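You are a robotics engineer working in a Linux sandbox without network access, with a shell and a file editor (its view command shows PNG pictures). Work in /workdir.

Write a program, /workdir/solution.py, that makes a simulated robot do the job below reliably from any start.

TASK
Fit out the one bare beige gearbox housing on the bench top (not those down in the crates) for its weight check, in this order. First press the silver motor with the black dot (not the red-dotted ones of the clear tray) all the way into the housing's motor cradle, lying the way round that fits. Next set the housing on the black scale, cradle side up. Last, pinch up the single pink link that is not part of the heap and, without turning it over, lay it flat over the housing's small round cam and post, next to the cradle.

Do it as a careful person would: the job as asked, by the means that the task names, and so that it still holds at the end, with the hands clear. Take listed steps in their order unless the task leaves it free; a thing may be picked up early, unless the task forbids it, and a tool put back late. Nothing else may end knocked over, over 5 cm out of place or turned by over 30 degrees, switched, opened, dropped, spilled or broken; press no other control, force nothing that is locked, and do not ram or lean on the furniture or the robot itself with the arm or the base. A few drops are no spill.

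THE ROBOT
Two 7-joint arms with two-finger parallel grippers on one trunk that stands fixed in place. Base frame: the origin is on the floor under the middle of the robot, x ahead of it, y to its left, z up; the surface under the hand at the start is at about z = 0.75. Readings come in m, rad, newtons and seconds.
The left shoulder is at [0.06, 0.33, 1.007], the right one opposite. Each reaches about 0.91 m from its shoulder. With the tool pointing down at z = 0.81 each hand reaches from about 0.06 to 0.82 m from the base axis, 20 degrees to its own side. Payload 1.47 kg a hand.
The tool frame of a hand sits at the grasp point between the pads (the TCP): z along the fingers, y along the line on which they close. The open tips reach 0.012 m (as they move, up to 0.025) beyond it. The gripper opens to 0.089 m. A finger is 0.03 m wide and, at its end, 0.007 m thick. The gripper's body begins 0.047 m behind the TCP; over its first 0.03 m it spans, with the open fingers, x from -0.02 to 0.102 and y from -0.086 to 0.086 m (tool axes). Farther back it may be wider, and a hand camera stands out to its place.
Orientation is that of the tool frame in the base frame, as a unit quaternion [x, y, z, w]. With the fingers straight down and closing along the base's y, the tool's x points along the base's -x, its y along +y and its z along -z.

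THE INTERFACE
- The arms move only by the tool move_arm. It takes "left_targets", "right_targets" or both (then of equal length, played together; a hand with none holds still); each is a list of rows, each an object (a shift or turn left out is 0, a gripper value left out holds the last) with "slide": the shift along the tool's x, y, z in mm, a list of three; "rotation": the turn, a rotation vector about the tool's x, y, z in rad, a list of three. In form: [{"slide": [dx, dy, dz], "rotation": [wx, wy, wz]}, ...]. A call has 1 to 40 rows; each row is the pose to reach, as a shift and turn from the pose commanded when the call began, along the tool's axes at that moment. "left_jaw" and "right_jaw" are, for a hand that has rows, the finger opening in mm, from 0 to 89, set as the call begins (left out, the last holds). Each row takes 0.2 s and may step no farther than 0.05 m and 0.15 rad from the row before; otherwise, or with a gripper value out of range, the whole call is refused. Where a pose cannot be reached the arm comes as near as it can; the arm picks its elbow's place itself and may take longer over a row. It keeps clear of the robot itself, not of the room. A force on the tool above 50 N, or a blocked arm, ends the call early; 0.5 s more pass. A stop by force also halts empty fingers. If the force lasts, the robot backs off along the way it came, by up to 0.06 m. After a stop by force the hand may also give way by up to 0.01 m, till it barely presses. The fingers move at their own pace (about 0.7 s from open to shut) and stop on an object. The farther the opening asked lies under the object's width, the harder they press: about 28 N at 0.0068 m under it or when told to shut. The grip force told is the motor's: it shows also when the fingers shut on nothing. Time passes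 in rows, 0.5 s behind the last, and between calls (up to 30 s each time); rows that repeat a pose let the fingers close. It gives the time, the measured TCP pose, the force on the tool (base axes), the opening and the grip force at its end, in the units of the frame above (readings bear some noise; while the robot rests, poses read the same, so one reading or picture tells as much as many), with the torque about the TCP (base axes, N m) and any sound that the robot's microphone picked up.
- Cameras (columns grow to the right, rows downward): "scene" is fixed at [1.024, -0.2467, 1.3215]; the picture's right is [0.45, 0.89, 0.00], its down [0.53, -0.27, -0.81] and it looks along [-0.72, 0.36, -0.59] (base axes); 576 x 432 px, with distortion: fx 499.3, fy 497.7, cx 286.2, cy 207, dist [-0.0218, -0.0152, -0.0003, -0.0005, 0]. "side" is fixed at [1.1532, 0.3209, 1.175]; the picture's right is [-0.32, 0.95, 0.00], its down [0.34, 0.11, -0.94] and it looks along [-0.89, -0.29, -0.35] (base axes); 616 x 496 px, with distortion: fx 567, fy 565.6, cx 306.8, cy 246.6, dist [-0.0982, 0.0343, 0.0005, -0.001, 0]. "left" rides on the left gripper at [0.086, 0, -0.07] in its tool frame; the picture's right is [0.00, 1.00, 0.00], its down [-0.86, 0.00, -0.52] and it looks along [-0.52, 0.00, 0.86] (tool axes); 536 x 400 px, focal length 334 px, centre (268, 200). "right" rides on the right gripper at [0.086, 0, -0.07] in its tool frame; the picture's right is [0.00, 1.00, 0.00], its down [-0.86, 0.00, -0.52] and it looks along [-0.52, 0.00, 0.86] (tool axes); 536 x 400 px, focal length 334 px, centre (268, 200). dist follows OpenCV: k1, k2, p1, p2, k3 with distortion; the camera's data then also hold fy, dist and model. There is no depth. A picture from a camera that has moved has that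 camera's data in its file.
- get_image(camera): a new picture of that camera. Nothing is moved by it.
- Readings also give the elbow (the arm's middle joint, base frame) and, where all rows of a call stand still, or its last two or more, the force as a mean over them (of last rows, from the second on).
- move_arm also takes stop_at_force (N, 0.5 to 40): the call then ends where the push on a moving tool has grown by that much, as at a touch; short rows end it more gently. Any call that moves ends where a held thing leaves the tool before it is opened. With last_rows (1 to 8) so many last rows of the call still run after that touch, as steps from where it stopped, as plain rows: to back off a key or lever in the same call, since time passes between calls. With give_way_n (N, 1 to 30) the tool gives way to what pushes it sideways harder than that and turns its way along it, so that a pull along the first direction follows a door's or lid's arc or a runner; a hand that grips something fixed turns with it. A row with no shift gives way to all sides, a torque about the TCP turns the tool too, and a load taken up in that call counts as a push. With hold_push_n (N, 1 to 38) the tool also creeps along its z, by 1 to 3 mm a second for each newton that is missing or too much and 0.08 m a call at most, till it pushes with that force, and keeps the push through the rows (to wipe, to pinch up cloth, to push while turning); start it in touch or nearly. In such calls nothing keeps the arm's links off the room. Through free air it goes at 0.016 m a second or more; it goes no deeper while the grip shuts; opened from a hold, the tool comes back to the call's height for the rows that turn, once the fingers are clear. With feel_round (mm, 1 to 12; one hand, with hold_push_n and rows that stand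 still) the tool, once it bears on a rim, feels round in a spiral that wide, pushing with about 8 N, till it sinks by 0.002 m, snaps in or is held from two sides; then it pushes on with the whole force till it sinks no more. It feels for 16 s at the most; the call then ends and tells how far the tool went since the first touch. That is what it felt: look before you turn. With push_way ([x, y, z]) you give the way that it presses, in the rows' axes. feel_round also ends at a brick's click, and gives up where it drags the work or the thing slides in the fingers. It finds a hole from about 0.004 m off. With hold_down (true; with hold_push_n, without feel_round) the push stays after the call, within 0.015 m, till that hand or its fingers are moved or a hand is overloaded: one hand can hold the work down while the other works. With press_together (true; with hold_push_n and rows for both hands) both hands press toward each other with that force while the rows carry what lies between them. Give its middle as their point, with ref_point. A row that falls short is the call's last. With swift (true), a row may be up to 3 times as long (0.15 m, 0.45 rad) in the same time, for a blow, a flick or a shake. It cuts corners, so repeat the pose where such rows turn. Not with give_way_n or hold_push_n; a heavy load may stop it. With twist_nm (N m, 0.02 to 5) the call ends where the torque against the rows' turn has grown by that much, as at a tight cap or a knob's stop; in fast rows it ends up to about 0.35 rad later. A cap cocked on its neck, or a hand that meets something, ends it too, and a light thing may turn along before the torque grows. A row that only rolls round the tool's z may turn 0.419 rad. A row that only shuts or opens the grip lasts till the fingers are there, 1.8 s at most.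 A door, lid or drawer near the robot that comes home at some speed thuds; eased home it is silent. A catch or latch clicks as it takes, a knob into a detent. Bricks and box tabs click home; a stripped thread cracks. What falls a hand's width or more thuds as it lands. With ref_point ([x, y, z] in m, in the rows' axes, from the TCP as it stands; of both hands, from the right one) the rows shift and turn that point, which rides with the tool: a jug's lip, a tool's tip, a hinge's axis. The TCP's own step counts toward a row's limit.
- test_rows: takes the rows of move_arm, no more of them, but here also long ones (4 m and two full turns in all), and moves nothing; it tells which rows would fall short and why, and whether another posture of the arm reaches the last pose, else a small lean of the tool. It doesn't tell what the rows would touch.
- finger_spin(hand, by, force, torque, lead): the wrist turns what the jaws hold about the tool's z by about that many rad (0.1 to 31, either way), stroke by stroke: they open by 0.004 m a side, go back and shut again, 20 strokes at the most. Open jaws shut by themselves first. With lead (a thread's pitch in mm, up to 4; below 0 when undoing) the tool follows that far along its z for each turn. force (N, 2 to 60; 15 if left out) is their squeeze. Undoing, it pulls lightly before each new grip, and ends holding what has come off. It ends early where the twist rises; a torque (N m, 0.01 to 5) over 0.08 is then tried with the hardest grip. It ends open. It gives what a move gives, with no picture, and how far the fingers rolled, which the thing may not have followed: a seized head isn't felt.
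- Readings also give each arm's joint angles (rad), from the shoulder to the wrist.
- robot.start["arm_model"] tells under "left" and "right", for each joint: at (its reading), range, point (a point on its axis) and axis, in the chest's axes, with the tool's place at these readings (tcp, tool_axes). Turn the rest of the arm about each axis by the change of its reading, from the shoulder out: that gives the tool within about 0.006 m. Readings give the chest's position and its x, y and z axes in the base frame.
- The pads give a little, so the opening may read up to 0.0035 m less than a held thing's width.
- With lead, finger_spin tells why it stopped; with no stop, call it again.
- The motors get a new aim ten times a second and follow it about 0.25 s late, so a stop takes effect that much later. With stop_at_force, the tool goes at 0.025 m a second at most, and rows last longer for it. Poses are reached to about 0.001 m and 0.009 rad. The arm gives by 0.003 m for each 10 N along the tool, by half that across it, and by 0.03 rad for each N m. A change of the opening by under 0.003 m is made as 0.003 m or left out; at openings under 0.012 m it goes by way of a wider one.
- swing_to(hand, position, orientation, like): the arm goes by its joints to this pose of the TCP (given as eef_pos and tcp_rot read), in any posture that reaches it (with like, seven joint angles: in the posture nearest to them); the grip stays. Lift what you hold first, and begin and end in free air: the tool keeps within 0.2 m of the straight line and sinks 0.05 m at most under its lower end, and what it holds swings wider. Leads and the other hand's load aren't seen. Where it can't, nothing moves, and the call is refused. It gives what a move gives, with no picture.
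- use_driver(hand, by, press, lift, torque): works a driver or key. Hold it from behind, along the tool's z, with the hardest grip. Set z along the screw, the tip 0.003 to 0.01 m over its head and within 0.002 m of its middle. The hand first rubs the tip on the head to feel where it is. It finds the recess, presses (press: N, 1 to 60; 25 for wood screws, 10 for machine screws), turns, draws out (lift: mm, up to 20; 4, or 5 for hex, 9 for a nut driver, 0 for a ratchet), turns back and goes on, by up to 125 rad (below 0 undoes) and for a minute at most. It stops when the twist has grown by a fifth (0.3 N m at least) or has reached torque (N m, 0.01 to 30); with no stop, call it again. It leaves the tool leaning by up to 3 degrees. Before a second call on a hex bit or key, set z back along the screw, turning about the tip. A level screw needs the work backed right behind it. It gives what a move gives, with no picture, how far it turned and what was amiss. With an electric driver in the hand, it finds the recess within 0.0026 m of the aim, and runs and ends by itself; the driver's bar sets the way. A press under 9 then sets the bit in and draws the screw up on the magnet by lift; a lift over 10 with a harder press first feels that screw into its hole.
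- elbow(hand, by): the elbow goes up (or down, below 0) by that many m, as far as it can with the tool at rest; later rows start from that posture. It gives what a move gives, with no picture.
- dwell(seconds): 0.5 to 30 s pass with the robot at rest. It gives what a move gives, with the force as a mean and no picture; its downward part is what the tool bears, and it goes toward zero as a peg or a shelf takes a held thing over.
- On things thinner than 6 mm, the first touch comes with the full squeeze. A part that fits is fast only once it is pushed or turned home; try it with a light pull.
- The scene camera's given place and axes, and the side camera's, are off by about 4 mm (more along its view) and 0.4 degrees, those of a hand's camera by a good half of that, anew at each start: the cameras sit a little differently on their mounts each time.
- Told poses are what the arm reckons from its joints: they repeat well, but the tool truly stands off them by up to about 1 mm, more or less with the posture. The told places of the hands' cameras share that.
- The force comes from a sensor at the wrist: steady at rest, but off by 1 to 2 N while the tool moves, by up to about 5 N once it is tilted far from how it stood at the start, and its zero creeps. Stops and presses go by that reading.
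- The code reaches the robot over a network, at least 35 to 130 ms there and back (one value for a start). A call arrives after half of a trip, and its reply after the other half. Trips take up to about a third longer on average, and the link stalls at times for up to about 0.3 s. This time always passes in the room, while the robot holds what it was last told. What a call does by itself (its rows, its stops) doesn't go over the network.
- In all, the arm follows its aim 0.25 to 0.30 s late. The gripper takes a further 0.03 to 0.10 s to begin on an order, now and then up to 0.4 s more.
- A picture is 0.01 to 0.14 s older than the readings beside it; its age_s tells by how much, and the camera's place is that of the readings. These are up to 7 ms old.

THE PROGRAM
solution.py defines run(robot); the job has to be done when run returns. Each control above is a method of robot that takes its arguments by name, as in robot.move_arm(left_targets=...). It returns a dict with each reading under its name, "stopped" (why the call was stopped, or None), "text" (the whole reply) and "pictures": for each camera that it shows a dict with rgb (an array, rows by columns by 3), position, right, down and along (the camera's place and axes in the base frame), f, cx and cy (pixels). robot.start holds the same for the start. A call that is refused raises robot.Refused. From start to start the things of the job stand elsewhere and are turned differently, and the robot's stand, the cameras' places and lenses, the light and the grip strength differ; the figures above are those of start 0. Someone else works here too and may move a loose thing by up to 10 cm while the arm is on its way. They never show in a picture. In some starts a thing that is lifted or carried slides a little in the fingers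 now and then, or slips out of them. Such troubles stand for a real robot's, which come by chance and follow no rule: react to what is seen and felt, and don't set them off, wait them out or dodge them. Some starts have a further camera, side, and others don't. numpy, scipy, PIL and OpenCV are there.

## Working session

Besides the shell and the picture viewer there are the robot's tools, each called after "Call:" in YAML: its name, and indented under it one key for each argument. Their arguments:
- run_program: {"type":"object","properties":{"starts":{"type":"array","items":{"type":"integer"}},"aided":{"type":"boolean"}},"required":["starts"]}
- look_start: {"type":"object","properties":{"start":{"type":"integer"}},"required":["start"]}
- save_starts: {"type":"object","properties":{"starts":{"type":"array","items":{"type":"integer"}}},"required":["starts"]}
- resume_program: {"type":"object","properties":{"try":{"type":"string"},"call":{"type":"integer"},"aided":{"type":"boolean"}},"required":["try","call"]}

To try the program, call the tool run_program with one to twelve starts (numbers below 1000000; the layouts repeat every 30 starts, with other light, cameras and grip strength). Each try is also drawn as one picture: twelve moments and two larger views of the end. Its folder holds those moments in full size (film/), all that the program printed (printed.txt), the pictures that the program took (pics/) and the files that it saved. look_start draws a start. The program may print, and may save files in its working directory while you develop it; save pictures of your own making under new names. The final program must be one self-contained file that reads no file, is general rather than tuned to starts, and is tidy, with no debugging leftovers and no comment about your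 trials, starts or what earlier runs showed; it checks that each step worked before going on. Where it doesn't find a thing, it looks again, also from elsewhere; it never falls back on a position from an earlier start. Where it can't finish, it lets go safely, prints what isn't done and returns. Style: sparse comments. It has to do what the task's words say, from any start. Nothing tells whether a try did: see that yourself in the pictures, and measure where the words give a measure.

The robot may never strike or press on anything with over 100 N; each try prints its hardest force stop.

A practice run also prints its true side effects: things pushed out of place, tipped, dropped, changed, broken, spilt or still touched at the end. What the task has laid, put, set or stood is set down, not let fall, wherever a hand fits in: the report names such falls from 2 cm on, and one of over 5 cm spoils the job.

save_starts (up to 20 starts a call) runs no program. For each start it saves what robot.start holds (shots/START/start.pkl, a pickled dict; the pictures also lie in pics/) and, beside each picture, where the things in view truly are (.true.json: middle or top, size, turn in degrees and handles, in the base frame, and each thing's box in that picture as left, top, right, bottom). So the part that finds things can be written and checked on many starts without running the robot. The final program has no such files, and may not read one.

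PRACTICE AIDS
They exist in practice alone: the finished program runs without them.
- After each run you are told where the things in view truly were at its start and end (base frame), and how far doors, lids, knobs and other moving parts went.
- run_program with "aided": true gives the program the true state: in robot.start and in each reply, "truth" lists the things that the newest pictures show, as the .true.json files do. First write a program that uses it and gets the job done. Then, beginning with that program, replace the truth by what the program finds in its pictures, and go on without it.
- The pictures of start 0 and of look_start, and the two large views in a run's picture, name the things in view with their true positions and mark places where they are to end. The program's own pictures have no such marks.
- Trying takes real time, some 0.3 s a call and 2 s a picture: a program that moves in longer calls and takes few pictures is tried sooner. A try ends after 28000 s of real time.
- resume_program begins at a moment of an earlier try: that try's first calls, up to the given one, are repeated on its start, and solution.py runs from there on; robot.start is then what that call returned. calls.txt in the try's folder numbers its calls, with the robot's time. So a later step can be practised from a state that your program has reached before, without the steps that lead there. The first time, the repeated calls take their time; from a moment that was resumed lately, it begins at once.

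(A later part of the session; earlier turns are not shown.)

```bash
cd /workdir/dev; ls; wc -l q*.py; cat q5_job.py
```

```text
a.png
b.png
ba.pkl
ba.py
base.py
build.py
c_fing.py
c_house.py
c_link.py
c_motor.py
cal.py
dbg.py
e1.py
e2.py
e3.py
e4.py
e5.py
e6.py
e7.py
e8.py
e_common.py
ed.py
f.py
geo.py
house_x.pkl
ins.py
jstat.py
l1.py
l2.py
l3.py
lib.py
link_x.pkl
log.txt
motor_x.pkl
old2
p1_vision.py
p2_models.py
p3_hand.py
p4_find.py
q1_vision.py
q2_models.py
q3_find.py
q4_hand.py
q5_job.py
qdbg.py
r1.py
r2.py
r3.py
r4.py
r5.py
r6.py
s1.py
s2.py
s3.py
sc0.png
sc1.png
sc2.png
show.sh
summ.py
summ2.py
t1.py
t10.py
t11.py
t2.py
t3.py
t4.py
t5.py
t6.py
t7.py
t8.py
t9.py
v1.py
v2.py
x1.py
x2.py
x3.py
x4.py
x5.py
  330 q1_vision.py
   81 q2_models.py
  235 q3_find.py
  259 q4_hand.py
  504 q5_job.py
   12 qdbg.py
 1421 total


# ---------------------------------------------------------------- the job

class Belief:
    """Where a narrow opening may lie about its expected place, given the places that didn't enter it."""

    def __init__(self, part):
        self.places = np.stack(np.meshgrid(*[np.arange(-1.2, 1.21, 0.1)] * 2), -1).reshape(-1, 2)
        self.window = np.array(part.window)
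        self.weights = (1 + np.sum((self.places / part.doubt) ** 2, 1) / 4) ** -3

    def enters(self, offsets):
        return np.exp(-0.7 * np.sum((offsets / self.window) ** 2, -1) ** 1.5)

    def rule_out(self, place):
        self.weights *= 1 - 0.85 * self.enters(self.places - place)

    def aim(self):
        return self.places[(self.enters(self.places[:, None] - self.places) @ self.weights).argmax()]


class Job:
    LOOKOUTS = [(400, 150, 340), (400, -80, 340), (400, 330, 340), (540, 60, 340), (540, -200, 340),
                *[(x, y, 240) for x in (330, 450, 570) for y in (-220, -60, 100, 260, 400) if (x, y) != (570, 400)]]

    def __init__(self, robot):
        self.hands = [Hand(robot, "left"), Hand(robot, "right")]
        self.bench = Bench()
        self.undone = list(STEPS)
        self.motor_in, self.presses = False, 0
        self.astray = None

    def hand_for(self, *poses):
        """The nearest hand that reaches all of poses, or None."""
        able = [hand for hand in self.hands if all(hand.reaches(pose[:3, 3]) for pose in poses)]
        return min(able, default=None, key=lambda hand: max(np.hypot(*(p[:2, 3] - hand.shoulder)) for p in poses))

    def call_on(self, pose, hand=None):
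        """Make a hand ready to work at pose, with the other one out of the way."""
        hand = hand or self.hand_for(pose) or self.hands[pose[1, 3] < 0]
        for other in self.hands:
            if other is not hand:
                other.park()
        if hand.correction is None:
            hand.calibrate()
        return hand

    def survey(self, x, y, height):
        hand = self.call_on(flat(x, y, TABLE, 0))
        hand.go(overhead(x, y, height), jaw=89, exact=False)
        view = hand.look()
        self.bench.note(view)
        return view

    def lookouts(self, near, heights=(320,)):
        if near is None:
            return self.LOOKOUTS
        x, y = np.clip(near[:2, 3], (320, -300), (640, 420))
        return [(x - 15, y, height) for height in heights] + sorted(
            self.LOOKOUTS, key=lambda spot: np.hypot(spot[0] - x, spot[1] - y) - spot[2])

    def search(self, part, astray=False):
        """Look for the part from above, beginning where it was last seen. Gives the way in which it lies."""
        near = self.bench.forget(part)
        loose = astray and part is not HOUSING
        levels = [TABLE, PAN] + ([self.bench.parts[HOUSING][2, 3] + 12] if loose else [])
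        for spot in self.lookouts(near, (220, 320) if astray else (320,)):
            view = self.survey(*spot)
            if loose:
                self.track_housing(view)
            for kind in WAYS_TO_LIE[part.name] if astray else [part]:
                pose = kind.spot(view, levels)
                if pose is None or kind.rough and spacing(pose, near) > 80:
                    continue
                level = self.bench.level_at(pose)
                self.bench.parts[kind] = levelled(pose, level) if kind.rough else pose
                if not (kind.rough or leans(pose) or self.bench.on_housing(kind)):
                    x, y, _ = view.ground(view.project(apply(pose, (0, 0, kind.top))), level + kind.top)
                    self.bench.parts[kind] = flat(x, y, level, yaw_of(pose))
                log("RES found", type(kind).__name__, six(self.bench.parts[kind]), np.degrees(tilt_of(pose)))
                return kind
        raise Stuck("the %s is nowhere to be seen" % part.name)

    def search_scale(self):
        near = flat(600, -120, TABLE, 0) if self.bench.scale is None else self.bench.scale
        for spot in self.lookouts(near @ frame((40, 0, 0))):
            scale = SCALE.spot(self.survey(*spot), [TABLE])
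            if scale is not None:
                self.bench.scale = levelled(scale, TABLE)
                log("RES scale", six(scale))
                return
        raise Stuck("the scale is nowhere to be seen")

    def in_the_way(self, part, pose):
        """Solids of the parts that sit on the housing and hide some of it."""
        if part is not HOUSING:
            return []
        return [s for other, step in ((MOTOR, PRESS), (LINK, LAY)) if step not in self.undone
                for s in other.solids(pose @ other.seat)]

    def follow(self, view, part, pose, others=()):
        """The part's pose, by a picture taken near where it was; None if it isn't there."""
        level = self.bench.level_at(pose)
        start = pose if leans(pose) else levelled(pose, level)
        others = [*others, *self.in_the_way(part, pose)]
        pose, share = part.leaning(view, *part.fit(view, start, others=others), others)
        log("follow", part.name, six(pose), share)
        return pose if share > part.fair else part.spot(view, [level])

    def track_housing(self, view, others=()):
        """Update the housing's pose from the picture; tells whether it is seen there."""
        pose = self.follow(view, HOUSING, self.bench.parts[HOUSING], others)
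        if pose is not None:
            self.bench.parts[HOUSING] = pose
        return pose is not None

    def approach(self, part, goal=None):
        """Bring a hand, open, over the part, from the side that also suits goal. Gives hand, grip and view."""
        pose = self.bench.parts.get(part)
        for _ in range(6):
            pose = self.bench.parts[self.search(part)] if pose is None else pose
            stops = [pose] if goal is None or self.hand_for(pose, goal) is None else [pose, goal]
            hand = self.call_on(pose, self.hand_for(*stops))
            grip = min((part.grip, part.grip @ flat(0, 0, 0, np.pi)),
                       key=lambda grip: max(abs(hand.twist(stop @ grip)) for stop in stops))
            hand.go((pose if leans(pose) else levelled(pose)) @ frame(27 * UP) @ grip, jaw=part.gape)
            view = hand.look()
            aimed, pose = pose, self.follow(view, part, pose)
            if pose is not None:
                self.bench.forget(part)
                self.bench.parts[part] = pose
                if spacing(pose, aimed) < 6 and abs(wrap(yaw_of(pose) - yaw_of(aimed))) < 0.15:
                    return hand, grip, view
        self.astray = part
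        raise Trouble("the %s doesn't stay in sight" % part.name)

    def pick(self, part, goal):
        hand, grip, view = self.approach(part, goal)
        pose = self.bench.parts[part]
        if part is not HOUSING and (leans(pose) or self.bench.on_housing(part)):
            self.astray = part
            raise Trouble("the %s lies askew" % part.name)
        target = pose @ frame((2.5 if part.thin else 16 * tilt_of(pose)) * UP) @ grip
        hand.step(inv(view.tool) @ target, pace=10, stop_at_force=4)
        if hand.stopped and hand.pose[2, 3] > target[2, 3] + 1.5:
            hand.step(frame(-20 * UP), pace=10)
            self.slide(part)
            raise Trouble("the fingers met something beside the %s" % part.name)
        if part.thin:
            # The finger tips have to bear on the surface, or they ride over the thin link.
            hand.touch(8)
            hand.lift(-1.5)
        hand.jaws(part.width - 9)
        hand.part, hand.held = part, inv(grip)
        view = hand.look()
        start = pose if leans(pose) else levelled(view.tool @ hand.held)
        if part.thin:
            start[2, 3] = apply(view.tool, (0, 0, tip_reach(hand.opening) + 0.3))[2]
        slack = ASKEW if leans(pose) else (5, 5, part.depth_doubt, 0.002, 0.002, 0.3)
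        pose, share = part.fit(view, start, slack, others=self.in_the_way(part, start))
        log("RES picked", part.name, hand.opening, hand.squeeze, six(inv(start) @ pose), share)
        if hand.squeeze < 5 or abs(hand.opening - part.width) > 2.5 or share < part.fair:
            hand.part, self.astray = None, part
            hand.jaws(part.gape)
            raise Trouble("the %s wasn't gripped well" % part.name)
        hand.held = inv(view.tool) @ pose
        self.bench.forget(part)
        if leans(pose):
            hand.lift(PAN + 2 - pose[2, 3], pace=5)
            hand.move(levelled(pose, PAN + part.clearance) @ inv(hand.held), pace=5)
        return hand

    def carry(self, hand, goal, watch=True):
        """Take the held part slowly and low to above goal, looking at it on the way."""
        part, start = hand.part, hand.pose @ hand.held
        points = self.bench.route(start[:3, 3], goal[:3, 3], hand)
        run = np.r_[0, np.cumsum(np.linalg.norm(np.diff(points[:, :2], axis=0), axis=1))]
        yaws = yaw_of(start) + hand.turn_to(goal @ inv(hand.held)) * run / max(run[-1], 1e-6)
        path = np.c_[points, yaws]
        length = np.r_[0, np.cumsum(np.linalg.norm(np.diff(path, axis=0) * (1, 1, 1, 100), axis=1))]
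        marks = np.linspace(0, length[-1], int(length[-1] / 8) + 2)[1:]
        path = np.stack([np.interp(marks, length, column) for column in path.T], -1)
        for leg in np.array_split(path, len(path) // 16 + 1):
            hand.run([inv(hand.pose) @ flat(*point) @ inv(hand.held) for point in [*leg, leg[-1]]])
            stopped = hand.stopped or not hand.is_at(flat(*leg[-1]) @ inv(hand.held))
            if watch or stopped:
                pose = hand.check_hold(hand.look())
                if part is HOUSING:
                    hand.held = inv(hand.pose) @ pose
            if stopped:
                raise Trouble("the arm was stopped while it carried the %s" % part.name)

    def set_down(self, hand, goal, watch=False):
        part = hand.part
        self.carry(hand, goal, watch)
        drop = (hand.pose @ hand.held)[2, 3] - goal[2, 3]
        hand.touch(drop + 12)
        hand.jaws(part.gape)
        hand.part = None
        self.bench.parts[part] = goal
        hand.lift(27, pace=10)

    def bring(self, part, goal):
        """Pick the part up with a hand that reaches goal; the other hand brings it nearer if need be."""
        hand = self.pick(part, goal)
        if not hand.reaches(goal[:3, 3]):
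            self.set_down(hand, self.bench.free_spot(hand.pose @ hand.held, part, self.hands))
            hand = self.pick(part, goal)
        return hand

    def slide(self, part):
        """Draw a part that the fingers can't get round to a free spot, with their tips on top of it."""
        pose, self.astray = self.bench.parts[part], part
        hand, level = self.call_on(pose), self.bench.level_at(pose)
        goal = self.bench.free_spot(pose, part, [hand], top=level, room=part.room)
        way = 1.3 * (goal - pose)[:3, 3] * (1, 1, 0)
        if np.linalg.norm(way) < 4:
            way = 9 * levelled(pose)[:3, 1]
        for ahead in range(4, 22, 2):
            tips = pointing_down(*(apply(pose, part.crown) + ahead * unit(way)), np.arctan2(way[1], way[0]))
            if part is HOUSING or self.bench.floor(tips, (-16.5, 16.5, -8, 8)) < level + part.crown[2] - 1:
                break
        self.bench.forget(part)
        self.bench.parts[part] = goal
        hand.go(raised(hand.easiest(tips), tip_reach(0) + 30), jaw=0)
        log("RES slide", part.name, six(pose), way, ahead)
        if hand.touch(30 + tips[2, 3] - level):
            hand.step(frame(way @ hand.pose[:3, :3]), pace=4, hold_push_n=part.drag)
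        hand.lift(27, pace=10)

    def take_off(self, part, attempt):
        """Pinch a part that has come to lie on the housing where the fingers get lowest, and set it down."""
        pose = self.bench.parts[part]
        hand = self.call_on(pose)
        options = []
        for x, y, heading, width in part.pinches:
            tips = hand.easiest(pointing_down(*apply(pose, (x, y, part.top / 2)), yaw_of(pose) + heading))
            floor = max(self.bench.floor(tips, (-16, 16, side * width / 2, side * (width / 2 + 12))) for side in (-1, 1))
            options.append((max(floor + 0.5, tips[2, 3] - 5), tips, width))
        z, tips, width = sorted(options, key=lambda option: option[0])[(0, 0, 1, 0, -1)[attempt % 5]]
        log("RES take off", part.name, six(inv(self.bench.parts[HOUSING]) @ pose), np.array([o[0] for o in options]), width)
        tips[2, 3] = z + tip_reach(width) + 25
        hand.go(tips, jaw=width + 9)
        hand.touch(25)
        hand.jaws(6)
        log("RES pinched", hand.opening, hand.squeeze, hand.pose[2, 3] - tip_reach(width) - z)
        if hand.squeeze < 5:
            hand.jaws(width + 9)
            hand.lift(25, pace=10)
            return
        hand.part, hand.held = part, inv(hand.pose) @ levelled(self.bench.forget(part), z - part.top)
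        hand.lift(10, pace=3)
        stood_up = isinstance(part, Motor) and hand.opening < width - 12
        if stood_up:
            self.roll_off(hand)
        else:
            self.set_down(hand, self.bench.free_spot(pose, part, [hand]))

    def roll_motor(self):
        """Roll a tumbled motor on towards its underside, holding it by its ends."""
        pose = self.bench.parts[TUMBLED]
        hand = self.call_on(pose, self.hand_for(pose, self.rolling_spot(pose, TUMBLED)))
        tips = hand.easiest(pointing_down(*pose[:2, 3], TABLE + 30.5, yaw_of(pose)))
        hand.go(tips @ inv(MOTOR.bite), jaw=MOTOR.gape + 4)
        if hand.touch(22, force=4):
            hand.lift(20, pace=10)
            self.slide(TUMBLED)
            return
        hand.jaws(MOTOR.width - 9)
        log("RES roll", hand.opening, hand.squeeze)
        if hand.squeeze < 5:
            hand.jaws(MOTOR.gape)
            hand.lift(40, pace=10)
            return
        hand.part, hand.held = TUMBLED, inv(hand.pose) @ self.bench.forget(TUMBLED)
        self.roll_off(hand)

    def rolling_spot(self, pose, part):
        return self.bench.free_spot(flat(440, pose[1, 3] / 4, TABLE, 0), part, self.hands, top=TABLE, room=56)

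    def roll_off(self, hand):
        """Tilt the tool just over a free spot and let the held motor go, so that it lies on another side."""
        part = hand.part
        spot = self.rolling_spot(hand.pose, part)
        upright = pointing_down(*spot[:2, 3], TABLE + 17, hand.bearing(spot))
        self.carry(hand, levelled(upright @ inv(part.bite) @ hand.held, TABLE), watch=False)
        hand.run([inv(hand.pose) @ upright @ frame(rotvec=(0, tilt, 0)) @ inv(part.bite)
                  for tilt in np.linspace(0, 1.2, 16)])
        log("RES rolled", six(spot), six(hand.pose))
        hand.touch(12)
        hand.jaws(part.gape)
        hand.part, self.bench.parts[part] = None, spot
        hand.lift(40, pace=10)

    def tip_link_back(self):
        """Let a link that has landed on its back tip over the scale's low edge, which rights it again."""
        edge = self.bench.scale @ flat(SCALE_BODY[0] - 1.5, 0, PAN - TABLE, -np.pi / 2)
        self.set_down(self.bring(OVERTURNED, edge), edge)

    def recover(self, part):
        """Get a part that has slipped away to where it can be gripped again."""
        for attempt in range(10):
            self.astray = part = self.search(part, astray=True)
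            pose = self.bench.parts[part]
            if self.bench.on_housing(part):
                if part in (MOTOR, LINK) and self.sits_right(part):
                    return
                self.take_off(part, attempt)
            elif leans(pose) and part is HOUSING:
                return
            elif part is PROPPED or leans(pose) or self.bench.hems_in(part):
                self.slide(part)
            elif part is TUMBLED:
                self.roll_motor()
            elif part is OVERTURNED:
                self.tip_link_back()
            else:
                return
        raise Stuck("the %s can't be got at" % part.name)

    def sits_right(self, part):
        if spacing(self.bench.parts[part], self.bench.parts[HOUSING] @ part.seat) > 6:
            return False
        self.inspect()
        right = self.motor_in if part is MOTOR else LAY not in self.undone
        if right:
            self.bench.forget(part)
        return right

    def insert(self, hand):
        """Lower the held part into its seat, steering by sight and trying again where it catches."""
        part, key = hand.part, np.array(hand.part.key)
        belief, depth_errors = Belief(part), []
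        aim, steered, free, idle = belief.aim(), 0, True, hand.push
        for _ in range(120):
            view = hand.look()
            pose = hand.check_hold(view)
            if not self.track_housing(view, part.solids(pose)):
                raise Trouble("the housing has been moved")
            seat = self.bench.parts[HOUSING] @ part.seat
            offset = apply(inv(seat) @ pose, key) - key
            # Errors of depth lie along the line of sight; they show when the part catches on the rim.
            ray = apply(inv(seat), view.camera[:3, 3]) - key - offset
            caught = hand.push > idle + 1.2 and abs(offset[2] - part.rim) < 1.5
            if caught:
                depth_errors.append(offset[2] - part.rim)
            offset -= ray / ray[2] * np.median([0.0] + 2 * depth_errors)
            miss = np.r_[aim - offset[:2], 0]
            turn = wrap(yaw_of(seat) - yaw_of(pose))
            log("RES ins", offset, "aim", aim, "turn", np.degrees(turn), "push", hand.push - idle, "CAUGHT" if caught else "")
            if offset[2] < part.rim - 1.5:
                return
            free = not caught and (free or offset[2] > part.rim + 0.5)
            if caught:
                belief.rule_out(offset[:2] - ray[:2] / ray[2] * (offset[2] - part.rim))
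                aim, steered = belief.aim(), 0
                hand.lift(1 + round((hand.push - idle) / 2.5))
            elif hand.push > idle + 3:
                raise Trouble("something is in the way of the %s" % part.name)
            elif not free:
                hand.lift(1)
            elif np.linalg.norm(miss) > 3 or offset[2] > part.rim + 3:
                height = part.rim + 1.3 if np.linalg.norm(miss) < 3 else offset[2]
                if np.linalg.norm(miss) > 15:
                    self.carry(hand, seat)
                else:
                    hand.step(inv(view.tool) @ seat @ frame((*aim, height)) @ inv(inv(view.tool) @ pose), pace=5)
            elif steered < 5 and offset[2] > part.rim + 0.25 and (np.linalg.norm(miss[:2] / part.window) > 0.55 or abs(turn) > 0.022):
                self.steer(hand, view.tool, apply(pose, key), seat[:3, :3] @ miss, turn)
                steered += 1
            else:
                hand.lift(-1)
        raise Trouble("the %s doesn't go in" % part.name)

    @staticmethod
    def steer(hand, tool, point, shift, turn):
        """Move point by shift. The arm moves in steps of 1 mm, so less than that is done by leaning the tool."""
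        lever = point[2] - tool[2, 3]
        lean = -lever * tool[:3, 2] * (1, 1, 0)
        if np.linalg.norm(shift + lean) > 1.0 or abs(turn) > 0.022:
            upright = pointing_down(*tool[:3, 3], yaw_of(tool))
            about = point - lean
            hand.step(inv(tool) @ frame(point + shift) @ flat(0, 0, 0, turn) @ frame(-about) @ upright)
        else:
            hand.step(frame(rotvec=tool[:3, :3].T @ np.cross(UP, shift) / lever))

    def seated(self, view, part, housing):
        """The part's pose relative to its seat, or None if it isn't seen there."""
        seat = housing @ part.seat
        pose, share = part.fit(view, seat, part.seat_play, (6, 4, 2.5, 1.5, 1.5))
        log("RES seated?", part.name, six(inv(seat) @ pose), share)
        return inv(seat) @ pose if share > part.fair else None

    def inspect(self):
        """Look at the housing from close by and note which steps are still to do."""
        _, _, view = self.approach(HOUSING)
        housing = self.bench.parts[HOUSING]
        motor, link = (self.seated(view, part, housing) for part in (MOTOR, LINK))
        self.motor_in = motor is not None and motor[2, 3] < 3.5 and tilt_of(motor) < 0.2
        done = {PRESS: self.motor_in and self.presses > 0 and motor[2, 3] < (0.6 if self.presses < 3 else 1.2),
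                WEIGH: spacing(housing, self.bench.scale) < 20 and not leans(housing),
                LAY: link is not None and np.hypot(*link[:2, 3]) < 2 and abs(yaw_of(link)) < 0.12}
        self.undone = [step for step in STEPS if not done[step]]
        log("RES inspect", six(housing), done.values())

    def put_in(self, part):
        """Fetch the part, lower it into its seat and see that it stays there."""
        hand = self.bring(part, self.bench.parts[HOUSING] @ part.seat)
        self.carry(hand, self.bench.parts[HOUSING] @ part.seat)
        self.insert(hand)
        hand.touch(part.sink)
        hand.jaws(part.width + 5.5)
        hand.part, self.bench.parts[part] = None, self.bench.parts[HOUSING] @ part.seat
        hand.lift(20, pace=10)
        self.astray = part
        if not self.sits_right(part):
            raise Trouble("the %s doesn't sit right" % part.name)
        self.astray = None

    def fit_motor(self):
        if not self.motor_in:
            self.presses = 0
            self.put_in(MOTOR)
        if self.presses > 4:
            raise Stuck("the motor doesn't go home")
        housing = self.bench.parts[HOUSING]
        hand = self.call_on(housing)
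        # Nearly shut, the fingers stand across the motor's top, clear of the boss beside it.
        tips = hand.easiest(housing @ MOTOR.seat @ flat(-2, (3, -1, 7)[self.presses % 3], 25 + tip_reach(8), 0) @ DOWN)
        hand.go(raised(tips, 5), jaw=8)
        view = hand.look()
        seen = self.follow(view, HOUSING, housing, MOTOR.solids(housing @ MOTOR.seat))
        if seen is None or spacing(seen, housing) > 3 or abs(wrap(yaw_of(seen) - yaw_of(housing))) > 0.05:
            raise Trouble("the housing has been moved")
        hand.step(inv(view.tool) @ seen @ inv(housing) @ tips)
        hand.touch(14)
        hand.step(np.eye(4), rest=5, hold_push_n=32 if self.presses == 0 else 37)
        self.presses += 1
        hand.lift(30, pace=10)

    def weigh(self):
        self.search_scale()
        goal = self.bench.scale @ flat(0, 0, PAN - TABLE, np.pi)
        self.set_down(self.bring(HOUSING, goal), goal, watch=True)
        self.search_scale()

    def let_go(self):
        """After trouble: set down whatever is still held and get the fingers clear."""
        for hand in self.hands:
            part = hand.part
            if part is not None:
                pose = hand.pose @ hand.held
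                try:
                    if hand.squeeze > 5:
                        self.set_down(hand, self.bench.free_spot(pose, part, [hand]))
                except Trouble:
                    pose = hand.pose @ hand.held
                    if hand.squeeze > 5:
                        hand.touch(50)
                        hand.jaws(part.gape)
                if hand.part is not None:
                    hand.part = None
                    self.bench.parts[part] = levelled(pose, self.bench.level_at(pose))
                    self.astray = part
            if hand.pose[2, 3] < 820:
                hand.lift(30, pace=10)

    def work(self):
        self.search_scale()
        actions = {PRESS: self.fit_motor, WEIGH: self.weigh, LAY: lambda: self.put_in(LINK)}
        troubles = []
        for _ in range(30):
            try:
                if self.astray is not None:
                    self.recover(self.astray)
                    self.astray = None
                self.inspect()
                if self.undone:
                    actions[self.undone[0]]()
                if not self.undone:
                    return
            except Trouble as trouble:
                troubles.append(str(trouble))
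                log("RES TROUBLE", trouble)
                if troubles.count(str(trouble)) > 5:
                    raise
                print("Trying again:", trouble)
                self.let_go()


def run(robot):
    job = Job(robot)
    try:
        job.work()
    except Exception as error:
        print("Giving up:", error)
        import traceback; traceback.print_exc() #DBG
        job.let_go()
    for hand in job.hands:
        if hand.pose[2, 3] < hand.SAFE:
            hand.lift(hand.SAFE + 40 - hand.pose[2, 3])
    for step in job.undone:
        print("Not done:", step)
```

```bash
cd /workdir/dev; cat q4_hand.py; cat build.py; cat qdbg.py; cat show.sh
```

```text
# ---------------------------------------------------------------- the bench and the hands

class Trouble(Exception):
    """A step went wrong; the job looks again and goes on from what it sees."""


class Stuck(Exception):
    """The job can't be finished."""


class Bench:
    """Height map of the bench top, so that parts can be carried low and set down on a free spot."""
    CELL, CLUTTER, LEDGE = 4.0, 30.0, 22.0

    def __init__(self):
        spans = [np.arange(a, b, self.CELL) for a, b in ZONE.T]
        self.points = np.stack(np.meshgrid(*spans, TABLE, indexing="ij"), -1)[:, :, 0]
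        self.clutter = np.full(self.points.shape[:2], self.CLUTTER, np.float32)
        self.red = np.zeros_like(self.clutter, bool)
        self.scale = None
        self.parts = {}

    def note(self, view):
        """Coloured and dark patches count as things of the clutter's height, thin pink ones as low."""
        top, thin = view.rgb.max(-1), pink(view)
        taken = morph((top - view.rgb.min(-1) > 0.2 * top) | dark(view), cv2.MORPH_OPEN, 5) > 0
        red = morph(tints(view)[1] > 0.33, cv2.MORPH_OPEN, 9) > 0
        pixels = view.project(self.points)
        seen = ~view.covered(view.fingers, pixels)
        height = np.maximum(self.CLUTTER * view.covered(taken & ~thin, pixels), 3 * view.covered(thin, pixels))
        self.clutter[seen], self.red[seen] = height[seen], view.covered(red, pixels)[seen]

    def within(self, pose, block, margin=0.0, points=None):
        x, y, _ = np.moveaxis(apply(inv(levelled(pose)), self.points if points is None else points), -1, 0)
        return (x > block[0] - margin) & (x < block[1] + margin) & (y > block[2] - margin) & (y < block[3] + margin)

    def level_at(self, pose):
        return PAN if self.scale is not None and self.within(self.scale, SCALE_BODY, 0, pose[:3, 3]) else TABLE

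    def on_housing(self, part):
        return part is not HOUSING and self.within(self.parts[HOUSING], HOUSING.blocks[0], 0, self.parts[part][:3, 3])

    def floor(self, pose, block):
        """The highest level of the table, the scale and the housing under a rectangle about pose."""
        housing = self.parts[HOUSING]
        points = apply(pose, np.mgrid[block[0]:block[1]:34j, block[2]:block[3]:17j, :1].reshape(3, -1).T)
        on_top = HOUSING_HEIGHT(*apply(inv(housing), points)[:, :2].T).max()
        level = PAN if self.within(self.scale, SCALE_BODY, 1, points).any() else TABLE
        return max(level, housing[2, 3] + on_top) if on_top else level

    def forget(self, part):
        """Take the part off the map; gives the pose that it had there, if any."""
        pose = self.parts.pop(part, None)
        if pose is not None:
            self.clutter[self.within(pose, part.blocks[0], 20)] = 0
        return pose

    def heights(self, without, clutter=True):
        """Height over the table of each cell, were the given part not there."""
        height = self.clutter * clutter
        for part, pose in self.parts.items():
            height[self.within(pose, part.blocks[0], 18)] = 0
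        if self.scale is not None:
            height[self.within(self.scale, SCALE_BODY, 18)] = 0
            height[self.within(self.scale, SCALE_BODY)] = PAN - TABLE
            height[self.within(self.scale, SCALE_PANEL)] = self.LEDGE
        height[self.red] = self.CLUTTER * clutter
        for part, pose in self.parts.items():
            for block in part.blocks if part is not without else ():
                cells = self.within(pose, block, 2)
                height[cells] = np.maximum(height[cells], pose[2, 3] - TABLE + block[5])
        return height

    def around(self, radius):
        return cv2.getStructuringElement(cv2.MORPH_ELLIPSE, (2 * round(radius / self.CELL) + 1,) * 2)

    def hems_in(self, part):
        """Whether the scale or another part stands where the fingers have to go."""
        pose, reach = self.parts[part], part.gape / 2 + 7
        fingers = self.within(pose @ part.grip, (-15, 15, -reach, reach), 2)
        return self.heights(part, clutter=False)[fingers].max(initial=0) > self.level_at(pose) - TABLE + 5

    def route(self, start, goal, hand):
        """Points from start to above goal that skim the bench, by a detour where that keeps them lower."""
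        highest = cv2.dilate(self.heights(hand.part), self.around(hand.part.radius))
        corners = self.points[::5, ::5].reshape(-1, 3)
        detours = sum(np.linalg.norm((corners - end)[:, :2], axis=1) for end in (start, goal))
        fit = (detours < np.linalg.norm(goal - start) + 100) & hand.reaches(corners) & (corners[:, 0] > 280)
        routes = []
        for corner in [(start + goal) / 2, *corners[fit]]:
            points = np.vstack([np.linspace(a, b, int(np.linalg.norm((b - a)[:2]) / 4) + 2)
                                for a, b in ((start, corner), (corner, goal))])
            cells = np.clip(np.round((points[:, :2] - ZONE[0]) / self.CELL), 0, np.subtract(highest.shape, 1))
            rise = highest[tuple(cells.T.astype(int))]
            points[:, 2] = TABLE + hand.part.clearance + maximum_filter1d(rise, 3)
            routes.append((np.linalg.norm(np.diff(points[:, :2], axis=0), axis=1) @ (1 + (rise[1:] / 16) ** 2), points))
        return np.vstack([start, min(routes, key=lambda entry: entry[0])[1]])

    def free_spot(self, near, part, hands, top=PAN, room=0):
        """The nearest place with room for the part, on the table or the scale, that all of hands reach."""
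        height = self.heights(part)
        level = TABLE + cv2.dilate(height, self.around(max(room, part.radius - 4)))
        free = (level == TABLE + cv2.erode(height, self.around(0.6 * part.radius))) & np.isin(level, (TABLE, top))
        for hand in hands:
            free &= hand.reaches(self.points) & (np.abs(self.points[..., 0] - 460) < 160)
        if not free.any():
            raise Trouble("no room to set the %s down" % part.name)
        spots = np.c_[self.points[free][:, :2], level[free]]
        return flat(*spots[np.linalg.norm(spots - near[:3, 3], axis=1).argmin()], yaw_of(near))


class Hand:
    SAFE = 875.0

    def __init__(self, robot, side):
        self.robot, self.side = robot, side
        self.sign = 1 if side == "left" else -1
        self.shoulder = np.array([60.0, 330.0 * self.sign])
        self.correction = None
        self.part = self.held = None
        self.read(robot.start)

    def read(self, reply):
        self.pose = frame(1000 * np.asarray(reply[self.side + "_eef_pos"]),
                          Rotation.from_quat(reply[self.side + "_tcp_rot"]).as_rotvec())
        self.opening = 1000 * reply[self.side + "_opening"]
        self.squeeze = reply[self.side + "_grip_force"]
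        self.push = reply[self.side + "_wrist_force"][2]
        joints = reply[self.side + "_joint angles"]
        self.wrist = self.sign * joints[6]
        self.wound = joints[5] < 0 or np.abs(joints[:5:2]).max() > 2.2
        self.stopped = reply.get("stopped")
        self.joints = np.array(joints) #DBG

    def run(self, changes, jaw=None, **options):
        """Go through poses given relative to the tool."""
        options[self.side + "_targets"] = [{"slide": c[:3, 3].round(2).tolist(), "rotation": rotvec_of(c).round(4).tolist()}
                                           for c in changes]
        if jaw is not None:
            options[self.side + "_jaw"] = float(jaw)
        self.read(self.robot.move_arm(**options))
        log("step", self.side, self.pose[:3, 3].round(1), round(np.degrees(yaw_of(self.pose))), "jaw", jaw, round(self.opening, 1), self.squeeze, self.push, (self.stopped or "")[:90], self.joints)

    def step(self, change, pace=40.0, rest=0, **options):
        slide, turn = change[:3, 3], rotvec_of(change)
        count = int(np.clip(np.ceil(max(np.linalg.norm(slide) / pace, np.linalg.norm(turn) / 0.13)), 1, 40 - rest))
        self.run([frame(slide * k / count, turn * k / count) for k in range(1, count + 1)] + [change] * rest, **options)

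    def move(self, target, **options):
        self.step(inv(self.pose) @ target, **options)

    def lift(self, z, **options):
        self.step(frame(z * self.pose[2, :3]), **options)

    def jaws(self, opening):
        self.step(np.eye(4), jaw=opening, rest=3)

    def touch(self, depth, force=2.0):
        """Go down by depth at most; tells whether something was met."""
        self.lift(-depth, pace=1.5, stop_at_force=force)
        return self.stopped is not None

    def reaches(self, points):
        return (np.linalg.norm(points[..., :2] - self.shoulder, axis=-1) < 670) & (self.sign * points[..., 1] > -200)

    def bearing(self, pose):
        return np.arctan2(*(pose[:2, 3] - self.shoulder)[::-1])

    def twist(self, pose):
        """The wrist's turn at pose; it can't go through half a turn."""
        return wrap(yaw_of(pose) - self.bearing(pose))

    def easiest(self, pose):
        """The tool pose itself or turned by half a turn, whichever twists the wrist less."""
        return min(pose, pose @ flat(0, 0, 0, np.pi), key=lambda option: abs(self.twist(option)))

    def turn_to(self, target):
        """The turn about the vertical that leads to target the way round that the wrist allows."""
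        now = self.wrist + wrap(self.twist(self.pose) - self.wrist)
        return self.twist(target) - now + wrap(self.bearing(target) - self.bearing(self.pose))

    def is_at(self, target):
        miss = inv(self.pose) @ target
        return np.linalg.norm(miss[:3, 3]) < 4 and np.linalg.norm(rotvec_of(miss)) < 0.04

    def unwind(self):
        """Swing the arm back to its usual posture, with the elbow up."""
        self.lift(max(0.0, 950 - self.pose[2, 3]))
        with suppress(self.robot.Refused):
            self.read(self.robot.swing_to(hand=self.side, position=[0.42, 0.33 * self.sign, 0.97],
                                          orientation=[1, 0, 0, 0], like=[0, 0, 0, 2, 0, 1.2, 0]))
        log("RES unwound", self.side, six(self.pose), self.joints)

    def travel(self, target, jaw):
        if spacing(self.pose, target) > 25 or abs(self.turn_to(target)) > 0.5:
            if self.pose[2, 3] < self.SAFE - 5:
                self.lift(self.SAFE - self.pose[2, 3])
            above = raised(target, max(0, self.SAFE - target[2, 3]))
            for _ in range(3):
                turn = self.turn_to(above)
                if abs(turn) < 2.6:
                    break
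                part = 2.2 / abs(turn)
                self.move(frame(part * (above - self.pose)[:3, 3]) @ self.pose
                          @ frame(rotvec=part * turn * self.pose[2, :3]))
            if above[2, 3] > target[2, 3]:
                self.move(above, jaw=jaw)
        self.move(target, jaw=jaw, rest=2)

    def go(self, target, jaw=None, exact=True):
        """Take the empty hand to target, over the top of everything on the bench."""
        for attempt in range(3):
            if self.wound or attempt == 2:
                self.unwind()
            self.travel(target, jaw)
            if not exact or self.is_at(target) and (attempt or not self.wound):
                return
        raise Trouble("the %s arm fell short of a pose" % self.side)

    def park(self):
        home = pointing_down(330, 430 * self.sign, 950, 0)
        if spacing(self.pose, home) > 25:
            self.go(home, exact=False)

    def look(self):
        picture = self.robot.get_image(camera=self.side)["pictures"][self.side]
        keep(self, picture) #DBG
        return View(picture, self.opening, np.eye(4) if self.correction is None else self.correction)

    def calibrate(self):
        """Find how the camera sits on its mount from where it sees the fingers, against the pale bench."""
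        for x, y in ((380, 250), (340, 180), (420, 320)):
            self.go(pointing_down(x, y * self.sign, 825, -self.sign * np.pi / 2))
            sights = []
            for opening in (89, 20):
                self.jaws(opening)
                view = self.look()
                view.camera = MOUNT
                sights.append((view, finger_model(self.opening), np.zeros_like(view.fingers)))
            tool, share = fit_pose(sights, np.eye(4), [1.5] * 3 + [0.004] * 3, (12, 6, 3, 1.5, 1.5))
            log("RES calibrated", self.side, six(tool), share)
            if share > 0.85:
                break
        self.correction = inv(MOUNT) @ inv(tool) @ MOUNT if share > 0.5 else np.eye(4)

    def check_hold(self, view):
        """Pose of the held part. Raises if it has gone or has shifted."""
        part = self.part
        expected = view.tool @ self.held
        pose, share = part.fit(view, expected, part.play, (6, 4, 2.5, 1.5, 1.5))
        slip = inv(expected) @ pose
        log("hold", six(slip), share)
        if self.squeeze < 5 or self.opening < part.width - 2.5:
            raise Trouble("the %s left the fingers" % part.name)
        if share < part.fair or np.linalg.norm(slip[:3, 3]) > part.slip or np.linalg.norm(rotvec_of(slip)) > part.slip / 15:
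            raise Trouble("the %s shifted in the fingers" % part.name)
        return pose
import sys,re
final='final' in sys.argv
extra=[a for a in sys.argv[1:] if a.endswith('.py')]
parts=['q1_vision.py']+([] if final else ['qdbg.py'])+['q2_models.py','q3_find.py','q4_hand.py','q5_job.py']+extra
s=''.join(open('/workdir/dev/'+p).read() for p in parts)
if final: s=''.join(l for l in s.splitlines(True) if not l.strip().startswith('log(') and '#DBG' not in l)
compile(s,'solution.py','exec'); open('/workdir/solution.py','w').write(s); print(len(s.splitlines()),'lines')

import pickle
np.set_printoptions(precision=2, suppress=True, linewidth=200)
LOG = open("log.txt", "w")
SHOTS = [0]
def log(*a):
    LOG.write(" ".join(("%.2f" % x) if isinstance(x, (float, np.floating)) else str(x) for x in a) + "\n"); LOG.flush()
def keep(hand, picture):
    SHOTS[0] += 1
    pickle.dump(dict(pic=picture, opening=hand.opening, correction=np.eye(4) if hand.correction is None else hand.correction, pose=hand.pose, side=hand.side, held=hand.held), open("v%03d.pkl" % SHOTS[0], "wb"))
    log("look", SHOTS[0], hand.side)
def six(t): return np.r_[t[:3, 3], np.degrees(rotvec_of(t))]
#!/bin/bash
for r in "$@"; do echo == $r; grep -E "RES|look" /workdir/runs/$r/log.txt | grep -v "RES ins \|calibr\|seated? \|RES scale" | awk '/^look/{l=$2; next} {print "v" l, $0}' | sed 's/RES //; s/dict_values//; s/np\.//g; s/float64//g; s/  */ /g' | cut -c1-150; done
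```

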